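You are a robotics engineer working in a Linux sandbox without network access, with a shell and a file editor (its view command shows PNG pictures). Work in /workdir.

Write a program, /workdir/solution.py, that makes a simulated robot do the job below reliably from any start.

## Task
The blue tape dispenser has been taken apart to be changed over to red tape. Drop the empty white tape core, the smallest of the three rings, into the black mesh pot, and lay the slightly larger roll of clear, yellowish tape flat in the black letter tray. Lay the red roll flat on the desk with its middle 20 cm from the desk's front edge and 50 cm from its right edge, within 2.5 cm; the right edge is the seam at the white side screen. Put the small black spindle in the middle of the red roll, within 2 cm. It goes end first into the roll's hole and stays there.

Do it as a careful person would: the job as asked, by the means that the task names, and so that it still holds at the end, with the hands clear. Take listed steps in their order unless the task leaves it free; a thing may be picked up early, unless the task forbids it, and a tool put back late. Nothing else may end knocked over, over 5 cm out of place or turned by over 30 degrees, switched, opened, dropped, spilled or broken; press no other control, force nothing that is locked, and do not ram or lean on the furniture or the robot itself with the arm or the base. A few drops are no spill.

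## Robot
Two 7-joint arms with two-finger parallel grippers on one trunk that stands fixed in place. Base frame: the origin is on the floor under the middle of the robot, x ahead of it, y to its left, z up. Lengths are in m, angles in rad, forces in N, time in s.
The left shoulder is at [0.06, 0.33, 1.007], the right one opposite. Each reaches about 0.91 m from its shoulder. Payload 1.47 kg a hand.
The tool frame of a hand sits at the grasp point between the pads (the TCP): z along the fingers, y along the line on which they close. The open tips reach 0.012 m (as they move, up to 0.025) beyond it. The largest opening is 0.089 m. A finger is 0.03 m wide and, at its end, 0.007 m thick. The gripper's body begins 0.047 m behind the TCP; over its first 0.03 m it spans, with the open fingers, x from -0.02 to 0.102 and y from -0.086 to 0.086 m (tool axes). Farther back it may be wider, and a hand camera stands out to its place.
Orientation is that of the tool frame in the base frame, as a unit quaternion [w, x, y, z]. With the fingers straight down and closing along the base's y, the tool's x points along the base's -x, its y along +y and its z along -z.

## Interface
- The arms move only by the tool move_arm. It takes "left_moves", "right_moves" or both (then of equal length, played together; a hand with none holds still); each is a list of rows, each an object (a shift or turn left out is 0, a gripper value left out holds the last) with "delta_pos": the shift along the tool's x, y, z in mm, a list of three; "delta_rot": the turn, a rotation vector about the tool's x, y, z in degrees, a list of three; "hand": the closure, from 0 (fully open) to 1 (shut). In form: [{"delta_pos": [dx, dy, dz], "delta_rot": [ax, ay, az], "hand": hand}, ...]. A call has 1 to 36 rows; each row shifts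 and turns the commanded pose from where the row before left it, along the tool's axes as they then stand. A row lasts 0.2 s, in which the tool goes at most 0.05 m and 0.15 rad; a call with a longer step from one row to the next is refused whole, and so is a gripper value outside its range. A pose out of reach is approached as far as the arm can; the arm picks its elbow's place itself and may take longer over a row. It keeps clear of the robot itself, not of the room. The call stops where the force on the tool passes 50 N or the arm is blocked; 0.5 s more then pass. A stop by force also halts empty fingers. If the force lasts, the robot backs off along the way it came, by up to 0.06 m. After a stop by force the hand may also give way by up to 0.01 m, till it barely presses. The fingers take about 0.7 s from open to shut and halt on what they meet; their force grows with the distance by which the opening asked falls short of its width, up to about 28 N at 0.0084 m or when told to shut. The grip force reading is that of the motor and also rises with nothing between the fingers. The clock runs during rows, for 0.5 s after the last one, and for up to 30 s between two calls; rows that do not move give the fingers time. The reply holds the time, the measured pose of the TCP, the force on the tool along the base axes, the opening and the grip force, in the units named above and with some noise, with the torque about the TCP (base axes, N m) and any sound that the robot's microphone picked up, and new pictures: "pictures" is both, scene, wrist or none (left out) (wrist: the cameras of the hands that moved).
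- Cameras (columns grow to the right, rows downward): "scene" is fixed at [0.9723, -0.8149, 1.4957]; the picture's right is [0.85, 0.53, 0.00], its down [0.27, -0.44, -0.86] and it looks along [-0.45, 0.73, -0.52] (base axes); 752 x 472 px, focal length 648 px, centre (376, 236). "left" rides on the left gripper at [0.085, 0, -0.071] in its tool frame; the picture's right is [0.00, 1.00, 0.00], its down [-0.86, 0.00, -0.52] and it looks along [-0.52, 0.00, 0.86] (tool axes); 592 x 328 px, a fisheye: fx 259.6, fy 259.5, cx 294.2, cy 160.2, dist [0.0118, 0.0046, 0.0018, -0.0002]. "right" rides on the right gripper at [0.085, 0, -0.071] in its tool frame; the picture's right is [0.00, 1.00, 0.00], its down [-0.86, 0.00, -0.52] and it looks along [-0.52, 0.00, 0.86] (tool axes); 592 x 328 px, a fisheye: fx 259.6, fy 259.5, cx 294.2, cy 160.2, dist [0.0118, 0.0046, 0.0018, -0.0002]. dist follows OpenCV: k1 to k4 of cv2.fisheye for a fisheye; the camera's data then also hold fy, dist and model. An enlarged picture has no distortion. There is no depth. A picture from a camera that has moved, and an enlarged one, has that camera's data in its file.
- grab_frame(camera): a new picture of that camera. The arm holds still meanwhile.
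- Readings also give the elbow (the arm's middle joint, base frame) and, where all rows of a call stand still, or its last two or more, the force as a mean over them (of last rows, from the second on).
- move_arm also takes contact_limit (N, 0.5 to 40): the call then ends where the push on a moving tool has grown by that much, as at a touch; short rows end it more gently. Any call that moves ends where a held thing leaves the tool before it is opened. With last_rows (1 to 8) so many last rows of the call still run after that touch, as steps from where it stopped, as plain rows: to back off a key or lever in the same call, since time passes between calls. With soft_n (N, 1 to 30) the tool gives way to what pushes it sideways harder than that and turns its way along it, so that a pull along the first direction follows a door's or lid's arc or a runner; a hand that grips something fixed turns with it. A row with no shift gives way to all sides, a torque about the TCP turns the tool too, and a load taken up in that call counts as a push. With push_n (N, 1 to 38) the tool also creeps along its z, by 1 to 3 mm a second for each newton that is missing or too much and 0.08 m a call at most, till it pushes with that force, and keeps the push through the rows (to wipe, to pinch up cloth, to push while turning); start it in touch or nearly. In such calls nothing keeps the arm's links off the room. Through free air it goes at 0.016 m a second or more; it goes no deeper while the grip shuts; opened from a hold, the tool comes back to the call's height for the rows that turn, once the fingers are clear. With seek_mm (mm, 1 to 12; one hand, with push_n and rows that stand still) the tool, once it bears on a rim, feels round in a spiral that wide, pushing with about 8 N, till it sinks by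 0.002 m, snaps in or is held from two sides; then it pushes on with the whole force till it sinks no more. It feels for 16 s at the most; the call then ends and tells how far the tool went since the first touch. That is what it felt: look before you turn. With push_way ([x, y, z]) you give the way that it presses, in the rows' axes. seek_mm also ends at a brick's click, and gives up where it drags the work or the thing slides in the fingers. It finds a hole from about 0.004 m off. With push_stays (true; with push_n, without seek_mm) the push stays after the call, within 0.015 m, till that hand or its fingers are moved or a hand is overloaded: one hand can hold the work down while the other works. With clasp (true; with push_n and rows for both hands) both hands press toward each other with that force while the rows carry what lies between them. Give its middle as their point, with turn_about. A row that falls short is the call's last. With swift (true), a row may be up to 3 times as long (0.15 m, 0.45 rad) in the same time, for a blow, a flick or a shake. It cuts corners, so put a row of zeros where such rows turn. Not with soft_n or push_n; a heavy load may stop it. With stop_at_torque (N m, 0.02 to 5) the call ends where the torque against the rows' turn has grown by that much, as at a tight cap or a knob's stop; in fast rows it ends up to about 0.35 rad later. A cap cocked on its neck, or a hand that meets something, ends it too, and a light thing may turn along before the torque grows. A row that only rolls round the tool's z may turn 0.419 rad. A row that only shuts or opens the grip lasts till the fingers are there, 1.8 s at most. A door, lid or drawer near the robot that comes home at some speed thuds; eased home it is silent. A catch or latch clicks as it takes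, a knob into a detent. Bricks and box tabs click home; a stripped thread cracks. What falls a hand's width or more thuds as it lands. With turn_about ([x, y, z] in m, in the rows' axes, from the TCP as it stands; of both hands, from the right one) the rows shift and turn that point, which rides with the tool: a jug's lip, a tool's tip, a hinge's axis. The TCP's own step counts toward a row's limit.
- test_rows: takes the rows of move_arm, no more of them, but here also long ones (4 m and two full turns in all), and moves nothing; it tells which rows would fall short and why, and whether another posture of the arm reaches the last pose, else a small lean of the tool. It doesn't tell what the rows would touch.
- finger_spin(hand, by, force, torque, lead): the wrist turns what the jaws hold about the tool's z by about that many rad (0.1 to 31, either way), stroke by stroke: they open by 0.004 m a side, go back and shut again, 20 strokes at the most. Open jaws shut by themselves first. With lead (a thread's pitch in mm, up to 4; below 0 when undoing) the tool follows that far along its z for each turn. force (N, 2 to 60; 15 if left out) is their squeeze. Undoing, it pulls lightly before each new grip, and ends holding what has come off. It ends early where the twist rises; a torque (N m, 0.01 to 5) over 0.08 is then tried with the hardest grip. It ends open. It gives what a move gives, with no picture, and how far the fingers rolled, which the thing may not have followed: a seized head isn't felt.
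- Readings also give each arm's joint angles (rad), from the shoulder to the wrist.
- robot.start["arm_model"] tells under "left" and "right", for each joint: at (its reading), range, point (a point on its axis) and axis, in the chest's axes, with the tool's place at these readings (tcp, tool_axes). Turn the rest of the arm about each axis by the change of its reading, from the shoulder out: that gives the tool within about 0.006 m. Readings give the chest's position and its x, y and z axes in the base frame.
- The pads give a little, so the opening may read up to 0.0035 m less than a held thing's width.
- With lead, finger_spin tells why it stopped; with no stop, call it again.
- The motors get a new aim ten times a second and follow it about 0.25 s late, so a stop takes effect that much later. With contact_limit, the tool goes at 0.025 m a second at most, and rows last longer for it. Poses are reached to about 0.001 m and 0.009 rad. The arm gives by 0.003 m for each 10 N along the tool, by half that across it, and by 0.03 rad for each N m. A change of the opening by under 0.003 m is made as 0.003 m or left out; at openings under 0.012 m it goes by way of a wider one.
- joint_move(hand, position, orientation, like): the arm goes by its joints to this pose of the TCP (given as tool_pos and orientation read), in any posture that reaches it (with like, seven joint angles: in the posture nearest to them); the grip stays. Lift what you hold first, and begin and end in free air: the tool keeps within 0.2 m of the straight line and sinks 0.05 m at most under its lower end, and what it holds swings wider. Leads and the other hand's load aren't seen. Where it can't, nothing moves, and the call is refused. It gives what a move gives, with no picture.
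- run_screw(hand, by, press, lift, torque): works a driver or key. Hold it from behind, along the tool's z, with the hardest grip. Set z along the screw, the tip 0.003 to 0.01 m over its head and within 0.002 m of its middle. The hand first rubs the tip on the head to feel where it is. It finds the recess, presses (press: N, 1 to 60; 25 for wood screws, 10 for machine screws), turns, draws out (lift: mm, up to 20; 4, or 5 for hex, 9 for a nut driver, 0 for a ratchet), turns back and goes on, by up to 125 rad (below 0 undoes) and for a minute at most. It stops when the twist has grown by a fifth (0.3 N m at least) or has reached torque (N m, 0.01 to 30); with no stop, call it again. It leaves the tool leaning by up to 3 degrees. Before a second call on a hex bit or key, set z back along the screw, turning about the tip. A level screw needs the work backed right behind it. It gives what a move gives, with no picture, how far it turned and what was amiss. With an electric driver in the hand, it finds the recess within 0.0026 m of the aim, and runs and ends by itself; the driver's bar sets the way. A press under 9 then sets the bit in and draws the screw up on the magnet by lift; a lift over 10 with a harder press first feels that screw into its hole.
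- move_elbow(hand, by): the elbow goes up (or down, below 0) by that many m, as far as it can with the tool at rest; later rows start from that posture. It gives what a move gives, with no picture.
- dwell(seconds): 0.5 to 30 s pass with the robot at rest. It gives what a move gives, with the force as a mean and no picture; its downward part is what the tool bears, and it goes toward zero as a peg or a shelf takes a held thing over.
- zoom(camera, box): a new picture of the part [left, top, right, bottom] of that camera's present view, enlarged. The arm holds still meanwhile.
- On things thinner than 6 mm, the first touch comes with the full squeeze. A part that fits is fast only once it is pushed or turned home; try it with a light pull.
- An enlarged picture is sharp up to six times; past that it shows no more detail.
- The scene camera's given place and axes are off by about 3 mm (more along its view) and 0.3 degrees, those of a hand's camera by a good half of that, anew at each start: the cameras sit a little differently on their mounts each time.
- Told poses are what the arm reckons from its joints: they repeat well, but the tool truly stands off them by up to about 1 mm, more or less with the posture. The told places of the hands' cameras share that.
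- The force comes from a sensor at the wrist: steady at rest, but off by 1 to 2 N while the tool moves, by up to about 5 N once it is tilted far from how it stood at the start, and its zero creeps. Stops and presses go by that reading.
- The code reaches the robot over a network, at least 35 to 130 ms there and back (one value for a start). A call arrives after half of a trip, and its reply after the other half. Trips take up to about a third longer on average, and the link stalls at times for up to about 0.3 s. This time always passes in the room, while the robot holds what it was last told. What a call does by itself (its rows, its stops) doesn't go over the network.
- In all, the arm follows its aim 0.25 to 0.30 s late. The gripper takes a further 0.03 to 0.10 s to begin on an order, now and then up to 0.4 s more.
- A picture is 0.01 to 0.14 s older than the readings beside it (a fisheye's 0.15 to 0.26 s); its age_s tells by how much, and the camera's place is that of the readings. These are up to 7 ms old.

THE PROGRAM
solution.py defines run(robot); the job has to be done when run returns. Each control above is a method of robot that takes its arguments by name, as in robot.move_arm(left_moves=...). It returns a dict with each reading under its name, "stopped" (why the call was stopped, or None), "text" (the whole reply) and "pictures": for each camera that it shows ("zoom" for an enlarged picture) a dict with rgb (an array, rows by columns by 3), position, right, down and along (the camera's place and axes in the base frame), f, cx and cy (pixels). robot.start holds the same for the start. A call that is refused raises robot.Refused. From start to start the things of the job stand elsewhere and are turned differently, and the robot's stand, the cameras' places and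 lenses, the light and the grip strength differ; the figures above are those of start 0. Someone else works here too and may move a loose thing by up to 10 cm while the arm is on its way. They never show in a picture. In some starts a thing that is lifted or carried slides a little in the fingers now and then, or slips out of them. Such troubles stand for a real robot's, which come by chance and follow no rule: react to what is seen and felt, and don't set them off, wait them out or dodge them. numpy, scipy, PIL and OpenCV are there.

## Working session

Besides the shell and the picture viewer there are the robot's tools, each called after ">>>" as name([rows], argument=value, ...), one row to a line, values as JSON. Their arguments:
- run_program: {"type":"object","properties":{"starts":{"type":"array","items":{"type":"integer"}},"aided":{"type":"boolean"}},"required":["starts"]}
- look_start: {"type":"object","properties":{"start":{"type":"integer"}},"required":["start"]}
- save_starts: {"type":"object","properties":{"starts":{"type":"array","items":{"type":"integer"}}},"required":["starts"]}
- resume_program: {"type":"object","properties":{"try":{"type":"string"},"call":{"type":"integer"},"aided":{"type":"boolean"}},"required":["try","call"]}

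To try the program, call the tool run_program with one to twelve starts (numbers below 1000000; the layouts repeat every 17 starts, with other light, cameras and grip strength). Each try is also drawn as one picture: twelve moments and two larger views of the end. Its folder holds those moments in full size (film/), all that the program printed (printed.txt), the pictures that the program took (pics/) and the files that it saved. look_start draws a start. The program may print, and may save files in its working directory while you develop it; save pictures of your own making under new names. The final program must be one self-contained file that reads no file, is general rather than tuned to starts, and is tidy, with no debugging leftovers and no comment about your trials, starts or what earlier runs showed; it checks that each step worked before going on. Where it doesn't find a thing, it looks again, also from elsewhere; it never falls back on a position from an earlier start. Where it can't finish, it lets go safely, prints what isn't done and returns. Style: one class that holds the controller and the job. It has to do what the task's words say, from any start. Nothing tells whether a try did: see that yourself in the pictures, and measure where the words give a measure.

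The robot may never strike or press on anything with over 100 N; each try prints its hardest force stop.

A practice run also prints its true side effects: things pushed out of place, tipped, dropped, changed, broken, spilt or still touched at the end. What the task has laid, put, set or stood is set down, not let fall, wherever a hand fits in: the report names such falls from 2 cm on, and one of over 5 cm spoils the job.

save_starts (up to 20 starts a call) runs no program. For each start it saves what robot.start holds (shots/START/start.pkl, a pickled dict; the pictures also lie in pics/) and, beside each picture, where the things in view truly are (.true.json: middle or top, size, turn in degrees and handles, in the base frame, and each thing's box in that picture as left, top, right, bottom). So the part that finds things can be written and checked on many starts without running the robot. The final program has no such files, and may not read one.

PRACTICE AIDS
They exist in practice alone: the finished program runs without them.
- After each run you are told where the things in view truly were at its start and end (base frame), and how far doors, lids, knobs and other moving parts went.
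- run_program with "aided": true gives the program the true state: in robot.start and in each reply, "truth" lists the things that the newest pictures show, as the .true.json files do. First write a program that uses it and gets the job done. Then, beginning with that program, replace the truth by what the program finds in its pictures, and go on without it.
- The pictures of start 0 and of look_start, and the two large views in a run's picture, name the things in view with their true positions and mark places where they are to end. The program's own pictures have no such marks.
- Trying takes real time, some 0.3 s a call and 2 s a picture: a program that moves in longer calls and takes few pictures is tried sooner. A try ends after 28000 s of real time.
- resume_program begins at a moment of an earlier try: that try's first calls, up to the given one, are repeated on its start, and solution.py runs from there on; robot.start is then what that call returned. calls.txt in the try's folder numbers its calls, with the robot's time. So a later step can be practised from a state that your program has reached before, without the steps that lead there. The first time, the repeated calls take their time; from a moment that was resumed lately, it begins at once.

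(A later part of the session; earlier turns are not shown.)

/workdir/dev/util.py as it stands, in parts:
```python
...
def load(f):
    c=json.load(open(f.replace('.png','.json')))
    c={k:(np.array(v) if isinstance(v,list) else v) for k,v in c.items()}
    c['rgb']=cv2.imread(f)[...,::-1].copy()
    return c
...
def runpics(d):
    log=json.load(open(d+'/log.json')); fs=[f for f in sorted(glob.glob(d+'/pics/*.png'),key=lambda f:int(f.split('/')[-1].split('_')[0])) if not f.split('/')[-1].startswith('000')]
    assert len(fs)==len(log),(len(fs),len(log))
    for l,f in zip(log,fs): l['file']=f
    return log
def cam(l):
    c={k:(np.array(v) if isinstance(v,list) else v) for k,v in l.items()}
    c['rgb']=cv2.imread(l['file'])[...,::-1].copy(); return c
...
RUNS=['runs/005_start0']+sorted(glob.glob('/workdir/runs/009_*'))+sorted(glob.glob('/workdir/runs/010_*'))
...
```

View /tmp/a.png

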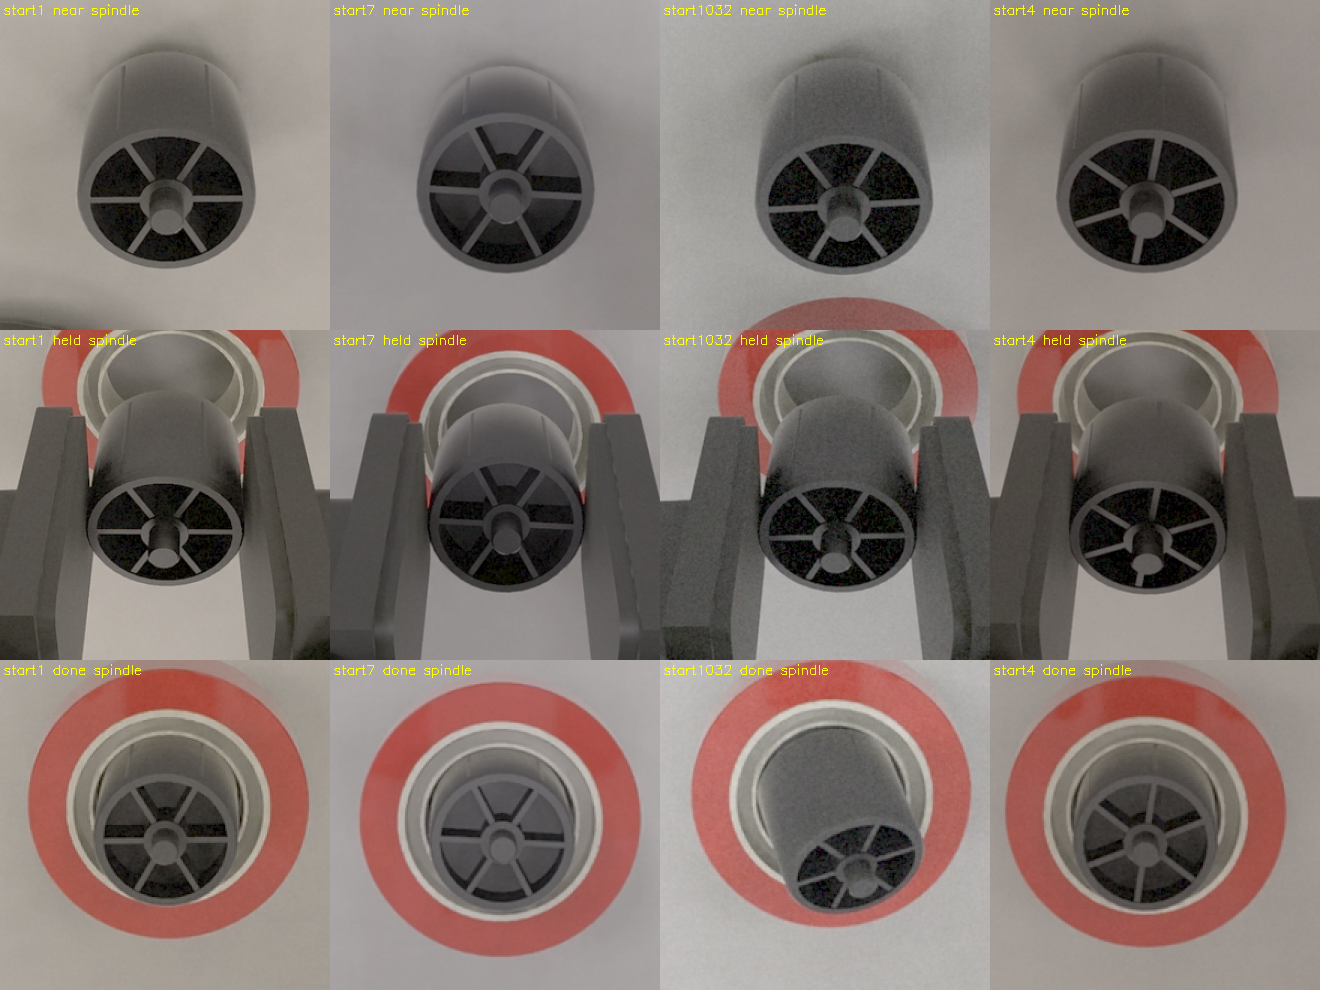

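```bash
cd /workdir
cat > dev/p1_head.py <<'E'
"""Sorts the parts of a tape dispenser on a desk with a two-armed robot.

A pose is [x, y, z, heading, lean, roll] of the TCP. The heading is the way that the hand
camera's side faces, and a positive lean swings the fingers towards that side.
"""
import itertools

import cv2
import numpy as np
from scipy import ndimage, optimize
from scipy.spatial.transform import Rotation

UP = np.array([0.0, 0.0, 1.0])
SIDE = {"left": 1, "right": -1}

# The robot.
SHOULDER = {hand: np.array([0.06, 0.33 * side, 1.007]) for hand, side in SIDE.items()}
UPPER_ARM, FOREARM, WRIST_OFFSET, HAND_LENGTH = 0.298, 0.351, 0.076, 0.247
LONGEST_STRETCH = 0.635
CAMERA = np.array([0.085, 0.0, -0.071])
FULL_GAP, PAD_HALF_WIDTH = 0.089, 0.016

# The furniture and the things.
DESK = 0.75
SCREEN_START, SCREEN_HEIGHT, SCREEN_THICKNESS = 0.25, 0.18, 0.012
TRAY_HALF, TRAY_HEIGHT, FLOOR_THICKNESS = np.array([0.1275, 0.1725]), 0.065, 0.004
POT_RADIUS, POT_HEIGHT = 0.04, 0.098
RING_HEIGHT = 0.012
RING_WALLS = ((0.0129, 0.0136), (0.0163, 0.01725))
SPINDLE_HALF, BARREL_HALF, PIN_RADIUS = 0.015, 0.0105, 0.0022
BARREL_RADIUS, BARREL_END_RADIUS, BARREL_BORE = 0.0123, 0.012, 0.0105
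WIDTH = {"core": 0.0345, "clear": 0.042, "red": 0.0465, "spindle": 0.0245}
RINGS = ("core", "clear", "red")

# The red roll's place, from the desk's front edge and from its right edge.
GOAL_FROM_FRONT, GOAL_FROM_RIGHT = 0.20, 0.50


class TapeChangeover:
    """The controller and the job. A step that fails raises RuntimeError and is tried again."""

    def __init__(self, robot):
        self.robot = robot
        self.state = dict(robot.start)
        self.mounts = {hand: self.camera_mount(hand) for hand in SIDE}
        self.holding = dict.fromkeys(SIDE)
        self.front = None
        self.seam = None
        self.tray = None
        self.pot = None
        self.places = {}
        self.spindle_axis = UP
        self.clutter = None

    # ---------------------------------------------------------------- geometry

    @staticmethod
    def wrap(angle):
        return (angle + np.pi) % (2 * np.pi) - np.pi

    @staticmethod
    def unit(vectors):
        return vectors / np.maximum(np.linalg.norm(vectors, axis=-1, keepdims=True), 1e-12)

    @staticmethod
    def level(angle):
        """Horizontal unit vectors."""
        return np.stack([np.cos(angle), np.sin(angle), np.zeros_like(angle)], -1)

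    @staticmethod
    def apart(a, b):
        """Horizontal distance."""
        return float(np.hypot(a[0] - b[0], a[1] - b[1]))

    @staticmethod
    def grid(xs, ys, z):
        x, y = np.meshgrid(xs, ys, indexing="ij")
        return np.stack([x, y, np.full_like(x, z)], -1)

    @staticmethod
    def axes(pose):
        """The tool's axes, as columns, at a pose."""
        return Rotation.from_euler("ZYX", [pose[3], -pose[4], np.pi + pose[5]]).as_matrix()

    @staticmethod
    def bearing(hand, point):
        return np.arctan2(point[1] - SHOULDER[hand][1], point[0] - SHOULDER[hand][0])

    def frame(self, hand):
        """The measured place and axes of a tool."""
        w, x, y, z = self.state[hand + "_orientation"]
        return np.array(self.state[hand + "_tool_pos"]), Rotation.from_quat([x, y, z, w]).as_matrix()

    def pose(self, hand):
        """The measured pose, its heading unwound as the last joint stands."""
        place, axes = self.frame(hand)
        heading, pitch, roll = Rotation.from_matrix(axes).as_euler("ZYX")
        about = self.bearing(hand, place) + SIDE[hand] * self.state[hand + "_joint angles"][6]
        return np.array([*place, about + self.wrap(heading - about), -pitch, self.wrap(roll - np.pi)])

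    def gap(self, hand):
        return self.state[hand + "_finger_gap"]

    @staticmethod
    def fingertip(gap):
        """How far the tips reach beyond the TCP at an opening."""
        return np.sqrt(0.055 ** 2 - (gap / 2 - 0.009) ** 2) - 0.030

    def hand_parts(self, gap):
        """Points on the hand's parts in tool axes: those that its camera sees, and the others."""
        tip, half = self.fingertip(gap), gap / 2
        knee_y = np.interp(gap, [0, 0.025, 0.049, FULL_GAP], [0.055, 0.063, 0.074, 0.087])
        knee_z = np.interp(gap, [0, 0.025, 0.049, FULL_GAP], [-0.038, -0.042, -0.049, -0.066])
        finger = [(0.016, half, half + 0.007, tip - 0.039, tip),
                  (0.008, half, half + 0.014, tip - 0.040, tip - 0.008),
                  (0.014, half + 0.002, half + 0.018, -0.050, tip - 0.038),
                  (0.007, half + 0.015, (half + 0.018 + knee_y) / 2, -0.060, (tip + knee_z) / 2 - 0.012),
                  (0.007, 0.050, knee_y, knee_z - 0.020, knee_z + 0.012)]
        seen = [(-x, x, s * y0, s * y1, z0, z1) for s in (-1, 1) for x, y0, y1, z0, z1 in finger]
        seen.append((-0.024, 0.030, -0.052, 0.052, -0.090, -0.047))
        others = [(-0.040, 0.040, -0.052, 0.052, -0.150, -0.090), (-0.057, -0.030, -0.018, 0.018, -0.120, -0.080),
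                  (0.075, 0.110, -0.022, 0.022, -0.100, -0.066), (0.030, 0.080, -0.012, 0.012, -0.120, -0.090),
                  (-0.045, 0.045, -0.045, 0.045, -0.300, -0.150)]
        return [self.box_points(box, 0.008) for box in seen], [self.box_points(box, 0.016) for box in others]

    @staticmethod
    def box_points(box, spacing):
        """Points on a box's two x faces and its far z face."""
        ticks = [np.linspace(a, b, int(abs(b - a) / spacing) + 2) for a, b in zip(box[::2], box[1::2])]
        points = np.stack(np.meshgrid(*ticks, indexing="ij"), -1)
        keep = np.ones(points.shape[:3], bool)
        keep[1:-1, 1:-1, :-1] = False
        return points[keep]

    def from_front(self, points):
        """Distance behind the desk's front edge."""
        offset, angle = self.front
        return np.asarray(points)[..., :2] @ self.level(angle)[:2] - offset

    def desk_point(self, depth, across, z=DESK):
        """The point so far behind the front edge and so far to the left along it."""
        offset, angle = self.front
        depth, across = np.asarray(depth)[..., None], np.asarray(across)[..., None]
        return (offset + depth) * self.level(angle) + across * self.level(angle + np.pi / 2) + z * UP

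    @staticmethod
    def outside_box(points, box, half):
        """Signed horizontal distance from a rectangle that stands at (x, y, yaw)."""
        dx, dy = points[..., 0] - box[0], points[..., 1] - box[1]
        u = np.abs(dx * np.cos(box[2]) + dy * np.sin(box[2])) - half[0]
        v = np.abs(dy * np.cos(box[2]) - dx * np.sin(box[2])) - half[1]
        return np.hypot(np.maximum(u, 0), np.maximum(v, 0)) + np.minimum(np.maximum(u, v), 0)

    def in_tray(self, point):
        return self.outside_box(np.asarray(point), self.tray, TRAY_HALF) < 0

    def in_pot(self, point):
        return self.apart(point, self.pot) < POT_RADIUS

    def ground(self, point):
        """Height of what a thing at this place lies on."""
        return DESK + FLOOR_THICKNESS * (self.in_tray(point) or self.in_pot(point))

    # ---------------------------------------------------------------- cameras

    def call(self, control, **arguments):
        reply = getattr(self.robot, control)(**arguments)
        self.state.update(reply)
        return reply

    def camera_mount(self, hand):
        """A hand camera's data in its tool's axes."""
        place, axes = self.frame(hand)
        mount = dict(self.robot.start["pictures"][hand])
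        mount["position"] = axes.T @ (mount["position"] - place)
        mount.update({name: axes.T @ mount[name] for name in ("right", "down", "along")})
        return mount

    @staticmethod
    def project(camera, points):
        offset = np.asarray(points) - camera["position"]
        x, y, z = offset @ camera["right"], offset @ camera["down"], offset @ camera["along"]
        if camera.get("model") == "fisheye":
            radius = np.maximum(np.hypot(x, y), 1e-9)
            angle = np.arctan2(radius, z)
            scale = angle * np.polyval([*camera["dist"][::-1], 1.0], angle ** 2) / radius
        else:
            scale = 1 / np.maximum(z, 1e-3)
        return np.stack([camera["cx"] + camera["f"] * x * scale,
                         camera["cy"] + camera.get("fy", camera["f"]) * y * scale], -1)

    def sample(self, view, layer, points):
        """A picture layer's values where these points appear; NaN where they are not seen."""
        pixels = np.clip(self.project(view, points), -10, 2000).astype(np.float32)
        shape = pixels.shape[:-1]
        values = cv2.remap(view[layer], pixels.reshape(-1, shape[-1], 2), None, cv2.INTER_LINEAR,
                           borderMode=cv2.BORDER_CONSTANT, borderValue=(np.nan,) * 3)
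        return values.reshape(shape + view[layer].shape[2:])

    def develop(self, picture, hand):
        """Adds log brightness and log colour, both relative to the desk, with the hand blanked out."""
        view = dict(picture)
        rgb = cv2.GaussianBlur(picture["rgb"].astype(np.float32) + 5, (0, 0), 0.6)
        hidden = np.zeros(rgb.shape[:2], np.uint8)
        place, axes = self.frame(hand)
        for part in self.hand_parts(self.gap(hand))[0]:
            outline = cv2.convexHull(np.clip(self.project(view, place + part @ axes.T), -9000, 9000).astype(np.int32))
            cv2.fillConvexPoly(hidden, outline, 1)
            cv2.polylines(hidden, [outline], True, 1, int(view["f"] * 0.04))
        if view.get("model") == "fisheye":
            rows, columns = np.indices(hidden.shape)
            hidden[np.hypot(columns - view["cx"], rows - view["cy"]) > 1.08 * view["f"]] = 1
        view["bare"] = np.log(rgb.mean(2))
        view["colour"] = np.where(hidden[..., None], np.nan, np.log(rgb))
        desk = self.sample(view, "colour", self.grid(np.arange(0.36, 1.0, 0.006), np.arange(-0.6, 0.7, 0.006), DESK))
        desk = desk[np.isfinite(desk[..., 0])]
        if len(desk) < 20:
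            desk = np.log(rgb[::8, ::8]).reshape(-1, 3)
        brightness = desk.mean(1)
        white = np.median(desk[np.abs(brightness - np.percentile(brightness, 80, method="nearest")) < 0.1], 0)
        view["colour"] -= white
        view["grey"] = np.where(hidden, np.nan, view["bare"] - white.mean())
        return view

    def frame_view(self, hand):
        """The hand camera's whole picture."""
        return self.develop(self.call("grab_frame", camera=hand)["pictures"][hand], hand)

    def zoom_view(self, hand, point, span):
        """An enlarged picture, about span wide, round a point."""
        place, axes = self.frame(hand)
        camera = dict(self.mounts[hand], position=place + axes @ self.mounts[hand]["position"])
        camera.update({name: axes @ camera[name] for name in ("right", "down", "along")})
        height, width = camera["rgb"].shape[:2]
        half = max(camera["f"] * np.arctan2(span / 2, np.linalg.norm(point - camera["position"])), width / 12)
        u, v = np.clip(self.project(camera, point), 20, [width - 20, height - 20])
        tall = min(half / 2, v, height - v)
        box = [max(u - half, 0), v - tall, min(u + half, width), v + tall]
        return self.develop(self.call("zoom", camera=hand, box=[int(b) for b in box])["pictures"]["zoom"], hand)

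E
cat > dev/off.py <<'E'
import sys,types,pickle,time,importlib
sys.path.insert(0,'/workdir/dev')
from util import *
from scipy.spatial.transform import Rotation
src=''.join(open('/workdir/dev/'+f).read() for f in ['p1_head.py','p2_see.py','p3_act.py'] if glob.glob('/workdir/dev/'+f))
M=types.ModuleType('M'); exec(compile(src,'solution','exec'),M.__dict__)
class FR: start=pickle.load(open('/workdir/shots/0/start.pkl','rb'))
def job(): return M.TapeChangeover(FR)
def setstate(j,l):
    h=l['hand']; x,y,z,w=Rotation.from_matrix(l['R']).as_quat()
    j.state.update({h+'_tool_pos':l['tool'],h+'_orientation':[w,x,y,z],h+'_finger_gap':l['gap']})
def view(j,l):
    setstate(j,l); return j.develop(cam(l),l['hand'])
def tr(l,n): t=l['truth'][n]; return np.array(t.get('centre',t.get('top')))
def surveyviews(j,L):
    return [view(j,l) for l in L if l['tag']=='wide'][:8],[view(j,l) for l in L if l['tag']=='tile'][:8]
E
cat > dev/p2_see.py <<'E'
    # ---------------------------------------------------------------- fitting outlines

    def circle(self, centre, radius, axis=UP, count=72):
        """Points on a circle, its tangents there, and the ways outward."""
        first = self.unit(np.cross(axis, [0.6, 0.8, 0.0]) + 1e-9 * UP)
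        second = np.cross(axis, first)
        angles = np.linspace(0, 2 * np.pi, count, endpoint=False)[:, None]
        outward = np.cos(angles) * first + np.sin(angles) * second
        return centre + radius * outward, np.cos(angles) * second - np.sin(angles) * first, outward

    def segment(self, start, end, outward, count):
        """Points on a straight edge, in the same form as a circle's."""
        points = np.linspace(start, end, count + 2)[1:-1]
        return points, np.tile(self.unit(end - start), (count, 1)), np.tile(outward, (count, 1))

    def ring_edges(self, view, top, axis=UP):
        """The two white walls on a ring's upper face. An edge's third part points to its bright side."""
        edges = []
        for inner, outer in RING_WALLS:
            points, tangents, outward = self.circle(top, outer, axis)
            edges += [self.circle(top, inner, axis), (points, tangents, -outward)]
        return edges

    def spindle_edges(self, view, centre, axis):
        """The spindle's outline and the bore in the end that faces the camera."""
        sight = self.unit(view["position"] - centre)
        axis = axis if axis @ sight >= 0 else -axis
        across = self.unit(np.cross(axis, sight) + 1e-9)
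        edges = []
        for end in (1, -1):
            points, tangents, outward = self.circle(centre + end * BARREL_HALF * axis, BARREL_END_RADIUS, axis)
            shown = end * np.sum(outward * (view["position"] - points), 1) < 0
            edges.append((points[shown], tangents[shown], (points - centre)[shown]))
            side = centre + end * BARREL_RADIUS * across
            edges.append(self.segment(side - 0.007 * axis, side + 0.007 * axis, end * across,
                                      2 + int(12 * np.linalg.norm(np.cross(axis, sight)))))
            if axis @ sight < 0.3:
                for way in (across, -across):
                    foot = centre + PIN_RADIUS * way + end * (SPINDLE_HALF - 0.002) * axis
                    edges.append(self.segment(foot, foot + end * 0.002 * axis, way, 4))
        if axis @ sight > 0.25:
            edges.append(self.circle(centre + BARREL_HALF * axis, BARREL_BORE, axis))
        return edges

    def pot_edges(self, view, centre):
        """Both sides of the pot's rim and the outline of its bottom."""
        top = np.array([*centre, DESK + POT_HEIGHT - 0.001])
        points, tangents, outward = self.circle(top, POT_RADIUS - 0.004)
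        return [self.circle(top, POT_RADIUS), (points, tangents, -outward),
                self.circle(np.array([*centre, DESK + FLOOR_THICKNESS]), POT_RADIUS - 0.001)]

    def tray_edges(self, view, tray):
        """The tray's outline: of each wall the foot if it faces the camera, else the top."""
        edges = []
        for wall in range(4):
            outward, along = self.level(tray[2] + wall * np.pi / 2), self.level(tray[2] + (wall + 1) * np.pi / 2)
            middle = np.array([*tray[:2], DESK]) + TRAY_HALF[wall % 2] * outward
            facing = (view["position"] - middle) @ outward > 0
            middle[2] += 0.003 if facing else TRAY_HEIGHT
            half = TRAY_HALF[1 - wall % 2] * along
            edges.append(self.segment(middle - half, middle + half, outward + (-UP if facing else UP) * 0.5, 24))
        return edges

    def contrast(self, view, edges, step, layer="grey"):
        """How much brighter the picture is a step to the bright side of each edge point than to the other."""
        points, tangents, bright = (np.concatenate(part) for part in zip(*edges))
        across = self.unit(np.cross(tangents, view["position"] - points))
        across *= step * np.sign(np.sum(across * bright, 1, keepdims=True))
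        values = self.sample(view, layer, np.stack([points + across, points - across]))
        return values[0] - values[1]

    def match(self, views, outline, values, step, strong, layer="grey"):
        """How well an outline is borne out by the pictures, from -1 to 1."""
        contrast = np.concatenate([self.contrast(view, outline(view, values), step, layer) for view in views])
        seen = np.isfinite(contrast)
        return float(np.tanh(contrast[seen] / strong).sum() / max(seen.sum(), 0.25 * len(contrast)))

    def fit(self, views, outline, values, scales, steps, strong, layer="grey"):
        """Shifts an outline's values to the best match, with ever finer steps; gives them and the match."""
        values, score = np.array(values, float), 0.0
        for step in steps:
            simplex = values + np.vstack([np.zeros(len(values)), np.diag(scales) * step])
            result = optimize.minimize(lambda v: -self.match(views, outline, v, step, strong, layer), values,
                                       method="Nelder-Mead", options={"initial_simplex": simplex, "xatol": step / 8,
                                                                      "fatol": 1e-3, "maxfev": 60 * len(values)})
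            values, score = result.x, -result.fun
        return values, score

    # ---------------------------------------------------------------- finding things

    @staticmethod
    def band(inner, outer, spacing):
        """A kernel that averages over a ring."""
        ticks = np.arange(-int(0.032 / spacing) if outer < 0.032 else -int(outer / spacing) - 1, 1) * spacing
        ticks = np.concatenate([ticks, -ticks[-2::-1]])
        radius = np.hypot(*np.meshgrid(ticks, ticks))
        kernel = np.clip(np.minimum(radius - inner, outer - radius) / spacing + 0.5, 0, 1)
        return (kernel / kernel.sum()).astype(np.float32)

    @staticmethod
    def peaks(scores, points, least, size):
        """The points of a map's local maxima, best first."""
        found = np.argwhere((scores > least) & (scores == ndimage.maximum_filter(scores, size)))
        return [points[tuple(index)] for index in sorted(found, key=lambda index: -scores[tuple(index)])]

    def plan_grid(self, centre, half, spacing, z):
        ticks = np.arange(-half, half, spacing)
        return self.grid(centre[0] + ticks, centre[1] + ticks, z)

    def darkness(self, views, points):
        """From 0 (as light as the desk) to 1, as a mean over the views; NaN where none sees the point."""
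        stack = np.array([np.clip((-self.sample(view, "grey", points) - 0.25) / 0.35, 0, 1) for view in views])
        seen = np.isfinite(stack).sum(0)
        return np.where(seen, np.nansum(stack, 0) / np.maximum(seen, 1), np.nan)

    def find_front(self, views):
        """The desk's front edge: the long line where the dark floor gives way to the light top."""
        xs, ys = np.arange(0.2, 0.62, 0.002), np.arange(-0.6, 0.7, 0.01)
        rise = np.zeros((len(xs), len(ys)))
        for view in views:
            grey = self.sample(view, "grey", self.grid(xs, ys, DESK))
            rise[2:-2] += np.nan_to_num(np.clip(grey[4:] - grey[:-4], -0.1, 0.3) * (grey[4:] > -0.35))
        lines = []
        for angle in np.radians(np.arange(-12, 12.1, 0.25)):
            rows = (xs[:, None] - np.tan(angle) * ys - xs[0]) / 0.002
            total = ndimage.map_coordinates(rise, [rows, np.broadcast_to(np.arange(len(ys)), rows.shape)], order=1)
            total = ndimage.gaussian_filter1d(total.mean(1), 1)
            lines.append((total.max(), xs[total.argmax()] * np.cos(angle), angle))
        strength, offset, angle = max(lines)
        return (offset, angle) if strength > 0.08 else None

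    def find_tray(self, views, centre, half):
        """The tray's (x, y, yaw) within half of a centre, and its match."""
        spacing = 0.006
        points = self.plan_grid(centre, half + 0.25, spacing, DESK + 0.02)
        dark = np.nan_to_num(self.darkness(views, points) - 0.4) * (self.from_front(points) > 0)
        local = self.plan_grid((0, 0), 0.25, spacing, 0)
        guesses = []
        for yaw in np.radians(np.arange(0, 180, 4)):
            distance = self.outside_box(local, (0, 0, yaw), TRAY_HALF)
            kernel = (distance < 0) * np.where(distance > -0.03, 1.0, 0.3) - ((distance > 0) & (distance < 0.03))
            scores = cv2.filter2D(dark.astype(np.float32), -1, kernel.astype(np.float32), borderType=cv2.BORDER_CONSTANT)
            scores[np.abs(points[..., :2] - centre[:2]).max(-1) > half] = -np.inf
            guesses.append((scores.max(), *points.reshape(-1, 3)[scores.argmax(), :2], yaw))
        return self.fit(views, self.tray_edges, max(guesses)[1:], (1, 1, 6), (0.012, 0.006, 0.003), 0.4)

    def find_pot(self, views, centre, half):
        """The pot's (x, y) within half of a centre, and its match."""
        spacing = 0.003
        points = self.plan_grid(centre, half + 0.06, spacing, DESK + FLOOR_THICKNESS)
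        dark = np.nan_to_num(self.darkness(views, points)).astype(np.float32) * (self.from_front(points) > 0)
        scores = (cv2.filter2D(dark, -1, self.band(-1, 0.035, spacing))
                  - cv2.filter2D(dark, -1, self.band(0.044, 0.056, spacing)))
        scores[self.outside_box(points, self.tray, TRAY_HALF) < 0.02] = 0
        fits = [(None, 0.0)]
        for guess in self.peaks(scores, points, 0.2, 15)[:3]:
            showing = [view for view in views if np.isfinite(self.sample(view, "grey", guess[None]))[0]]
            showing.sort(key=lambda view: self.apart(view["position"], guess))
            if showing:
                fits.append(self.fit(showing[:3], self.pot_edges, guess[:2], (1, 1), (0.004, 0.002), 0.4))
        return max(fits, key=lambda fit: fit[1])

    def hidden_by_tray(self, view, points):
        heights = np.linspace(0, TRAY_HEIGHT, 5) / (view["position"][2] - DESK)
        return np.any([self.outside_box(points + share * (view["position"] - points), self.tray, TRAY_HALF) < 0.005
                       for share in heights], 0)

    def find_seam(self, views):
        """Where the desk's right edge crosses the front edge: by the dark seam, else by the screen on it."""
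        across = np.arange(-0.8, -0.15, 0.001)
        seam, screen = np.zeros(len(across)), np.zeros(len(across))
        for view in views:
            points = self.desk_point(*np.meshgrid(np.arange(0.005, SCREEN_START, 0.005), across, indexing="ij"))
            grey = np.where(self.hidden_by_tray(view, points), np.nan, self.sample(view, "grey", points))
            sides = np.minimum(np.roll(grey, 3, 1), np.roll(grey, -3, 1))
            seam += np.nansum(np.clip((sides - grey - 0.08) / 0.15, 0, 1) * (sides > -0.5), 0)
            depths = np.arange(SCREEN_START + 0.05, SCREEN_START + 0.25, 0.005)
            grey = self.sample(view, "grey", self.desk_point(*np.meshgrid(depths, across, indexing="ij"),
                                                             DESK + SCREEN_HEIGHT))
            sides = np.maximum(np.roll(grey, 10, 1), np.roll(grey, -10, 1))
            screen += np.nansum(np.clip((grey - sides) / 0.15, 0, 1) * (grey > 0), 0)
        seam, screen = ndimage.gaussian_filter1d(seam, 1), ndimage.gaussian_filter1d(screen, 4)
        if screen.max() > 12:
            seam[np.abs(across - across[screen.argmax()]) > 0.025] = 0
            return across[(seam if seam.max() > 4 else screen).argmax()]
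        return across[seam.argmax()] if seam.max() > 10 else None

    def ring_tints(self, view, top):
        """How red a ring's outer part is, and how yellow the part just outside its core."""
        away = self.unit((top - view["position"]) * [1, 1, 0])

        def colours(radii, far_side):
            rounds = [self.circle(top, radius) for radius in radii]
            points = np.concatenate([points[outward @ away > far_side] for points, _, outward in rounds])
            values = self.sample(view, "colour", points)
            values = values[np.isfinite(values[:, 0])]
            return np.median(values, 0) if len(values) else np.zeros(3)

        around = colours((0.027, 0.029), -0.2)
        outer, inner = colours((0.0219, 0.0225), -0.2), colours((0.0186, 0.0193, 0.020), -0.2)
        red = max((outer[0] - outer[1]) / 0.2, (outer[0] - max(around[0], 0)) / 0.2 * (outer[0] - outer[1] > 0.02))
        yellow = ((inner[1] - inner[2]) - (around[1] - around[2])) / 0.05
        return red, yellow

    def ring_name(self, view, top):
        red, yellow = self.ring_tints(view, top)
        return "red" if red > 1 else "clear" if yellow > 1 else "core"

    def find_rings(self, view, centre, half, z=DESK + RING_HEIGHT):
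        """(match, middle of the upper face) of the rings that lie flat within half of a centre."""
        spacing = np.clip(np.linalg.norm(view["position"] - [*centre[:2], z]) / view["f"], 0.0003, 0.0006)
        points = self.plan_grid(centre, half + 0.02, spacing, z)
        grey = self.sample(view, "grey", points)
        grey = np.nan_to_num(np.clip(grey - ndimage.uniform_filter(grey * 0 + np.nan_to_num(grey), 1), -9, 9)) * 0 + np.nan_to_num(grey)
        groove = self.band(0.0143, 0.0157, spacing)
        scores = np.minimum(cv2.filter2D(grey, -1, self.band(0.0128, 0.0137, spacing) - groove),
                            cv2.filter2D(grey, -1, self.band(0.0162, 0.0173, spacing) - groove))
        rings = []
        for guess in self.peaks(scores, points, 0.04, int(0.03 / spacing))[:6]:
            top, score = self.fit([view], self.ring_edges, guess, (1, 1, 3), (0.0004,), 0.12)
            if score > 0.3 and abs(top[2] - z) < 0.03:
                rings.append((score, top))
        return rings

E
python3 - <<'E'
import re
s=open('/workdir/dev/p2_see.py').read()
s=s.replace("""        grey = self.sample(view, "grey", points)
        grey = np.nan_to_num(np.clip(grey - ndimage.uniform_filter(grey * 0 + np.nan_to_num(grey), 1), -9, 9)) * 0 + np.nan_to_num(grey)
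""","""        grey = np.nan_to_num(self.sample(view, "grey", points))
""")
open('/workdir/dev/p2_see.py','w').write(s)
E
cat > /tmp/t1.py <<'E'
from off import *
for d in RUNS:
    L=runpics(d); j=job(); t0=time.time(); W,T=surveyviews(j,L); l=[x for x in L if x['tag']=='tile'][7]
    j.front=j.find_front(T); desk=tr(l,'desk')
    j.tray,s=j.find_tray(W,np.array([.6,0]),.55); ty=np.radians(l['truth']['tray']['yaw'])
    j.pot,sp=j.find_pot(W,np.array([.6,.1]),.6)
    sm=j.find_seam(T)
    print(d[-9:],'front %.1f %.2f'%((j.front[0]-desk[0]+.29)*1000,np.degrees(j.front[1])),'tray',np.round((j.tray[:2]-tr(l,'tray')[:2])*1000),'%.1f %.2f'%(np.degrees(j.wrap(2*(j.tray[2]-ty))/2),s),'pot',np.round((j.pot-tr(l,'pot')[:2])*1000),'%.2f'%sp,'seam',sm and round((sm-desk[1]+.54)*1000),'t %.1f'%(time.time()-t0))
E
cd /workdir && PYTHONPATH=dev timeout 500 python3 /tmp/t1.py
```

```text
Traceback (most recent call last):
  File "/tmp/t1.py", line 1, in <module>
    from off import *
  File "/workdir/dev/off.py", line 3, in <module>
    from util import *
  File "/workdir/dev/util.py", line 1, in <module>
    import json,cv2,numpy as np,sys
ModuleNotFoundError: No module named 'cv2'
```

```bash
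cd /workdir; ls; ls dev; wc -l dev/*.py
```

```text
dev
pics
runs
shots
solution.py
start0
tab.py
base.py
gv.py
off.py
p1_head.py
p2_see.py
util.py
v0.py
   46 dev/base.py
   22 dev/gv.py
   16 dev/off.py
  240 dev/p1_head.py
  223 dev/p2_see.py
   33 dev/util.py
  205 dev/v0.py
  785 total
```

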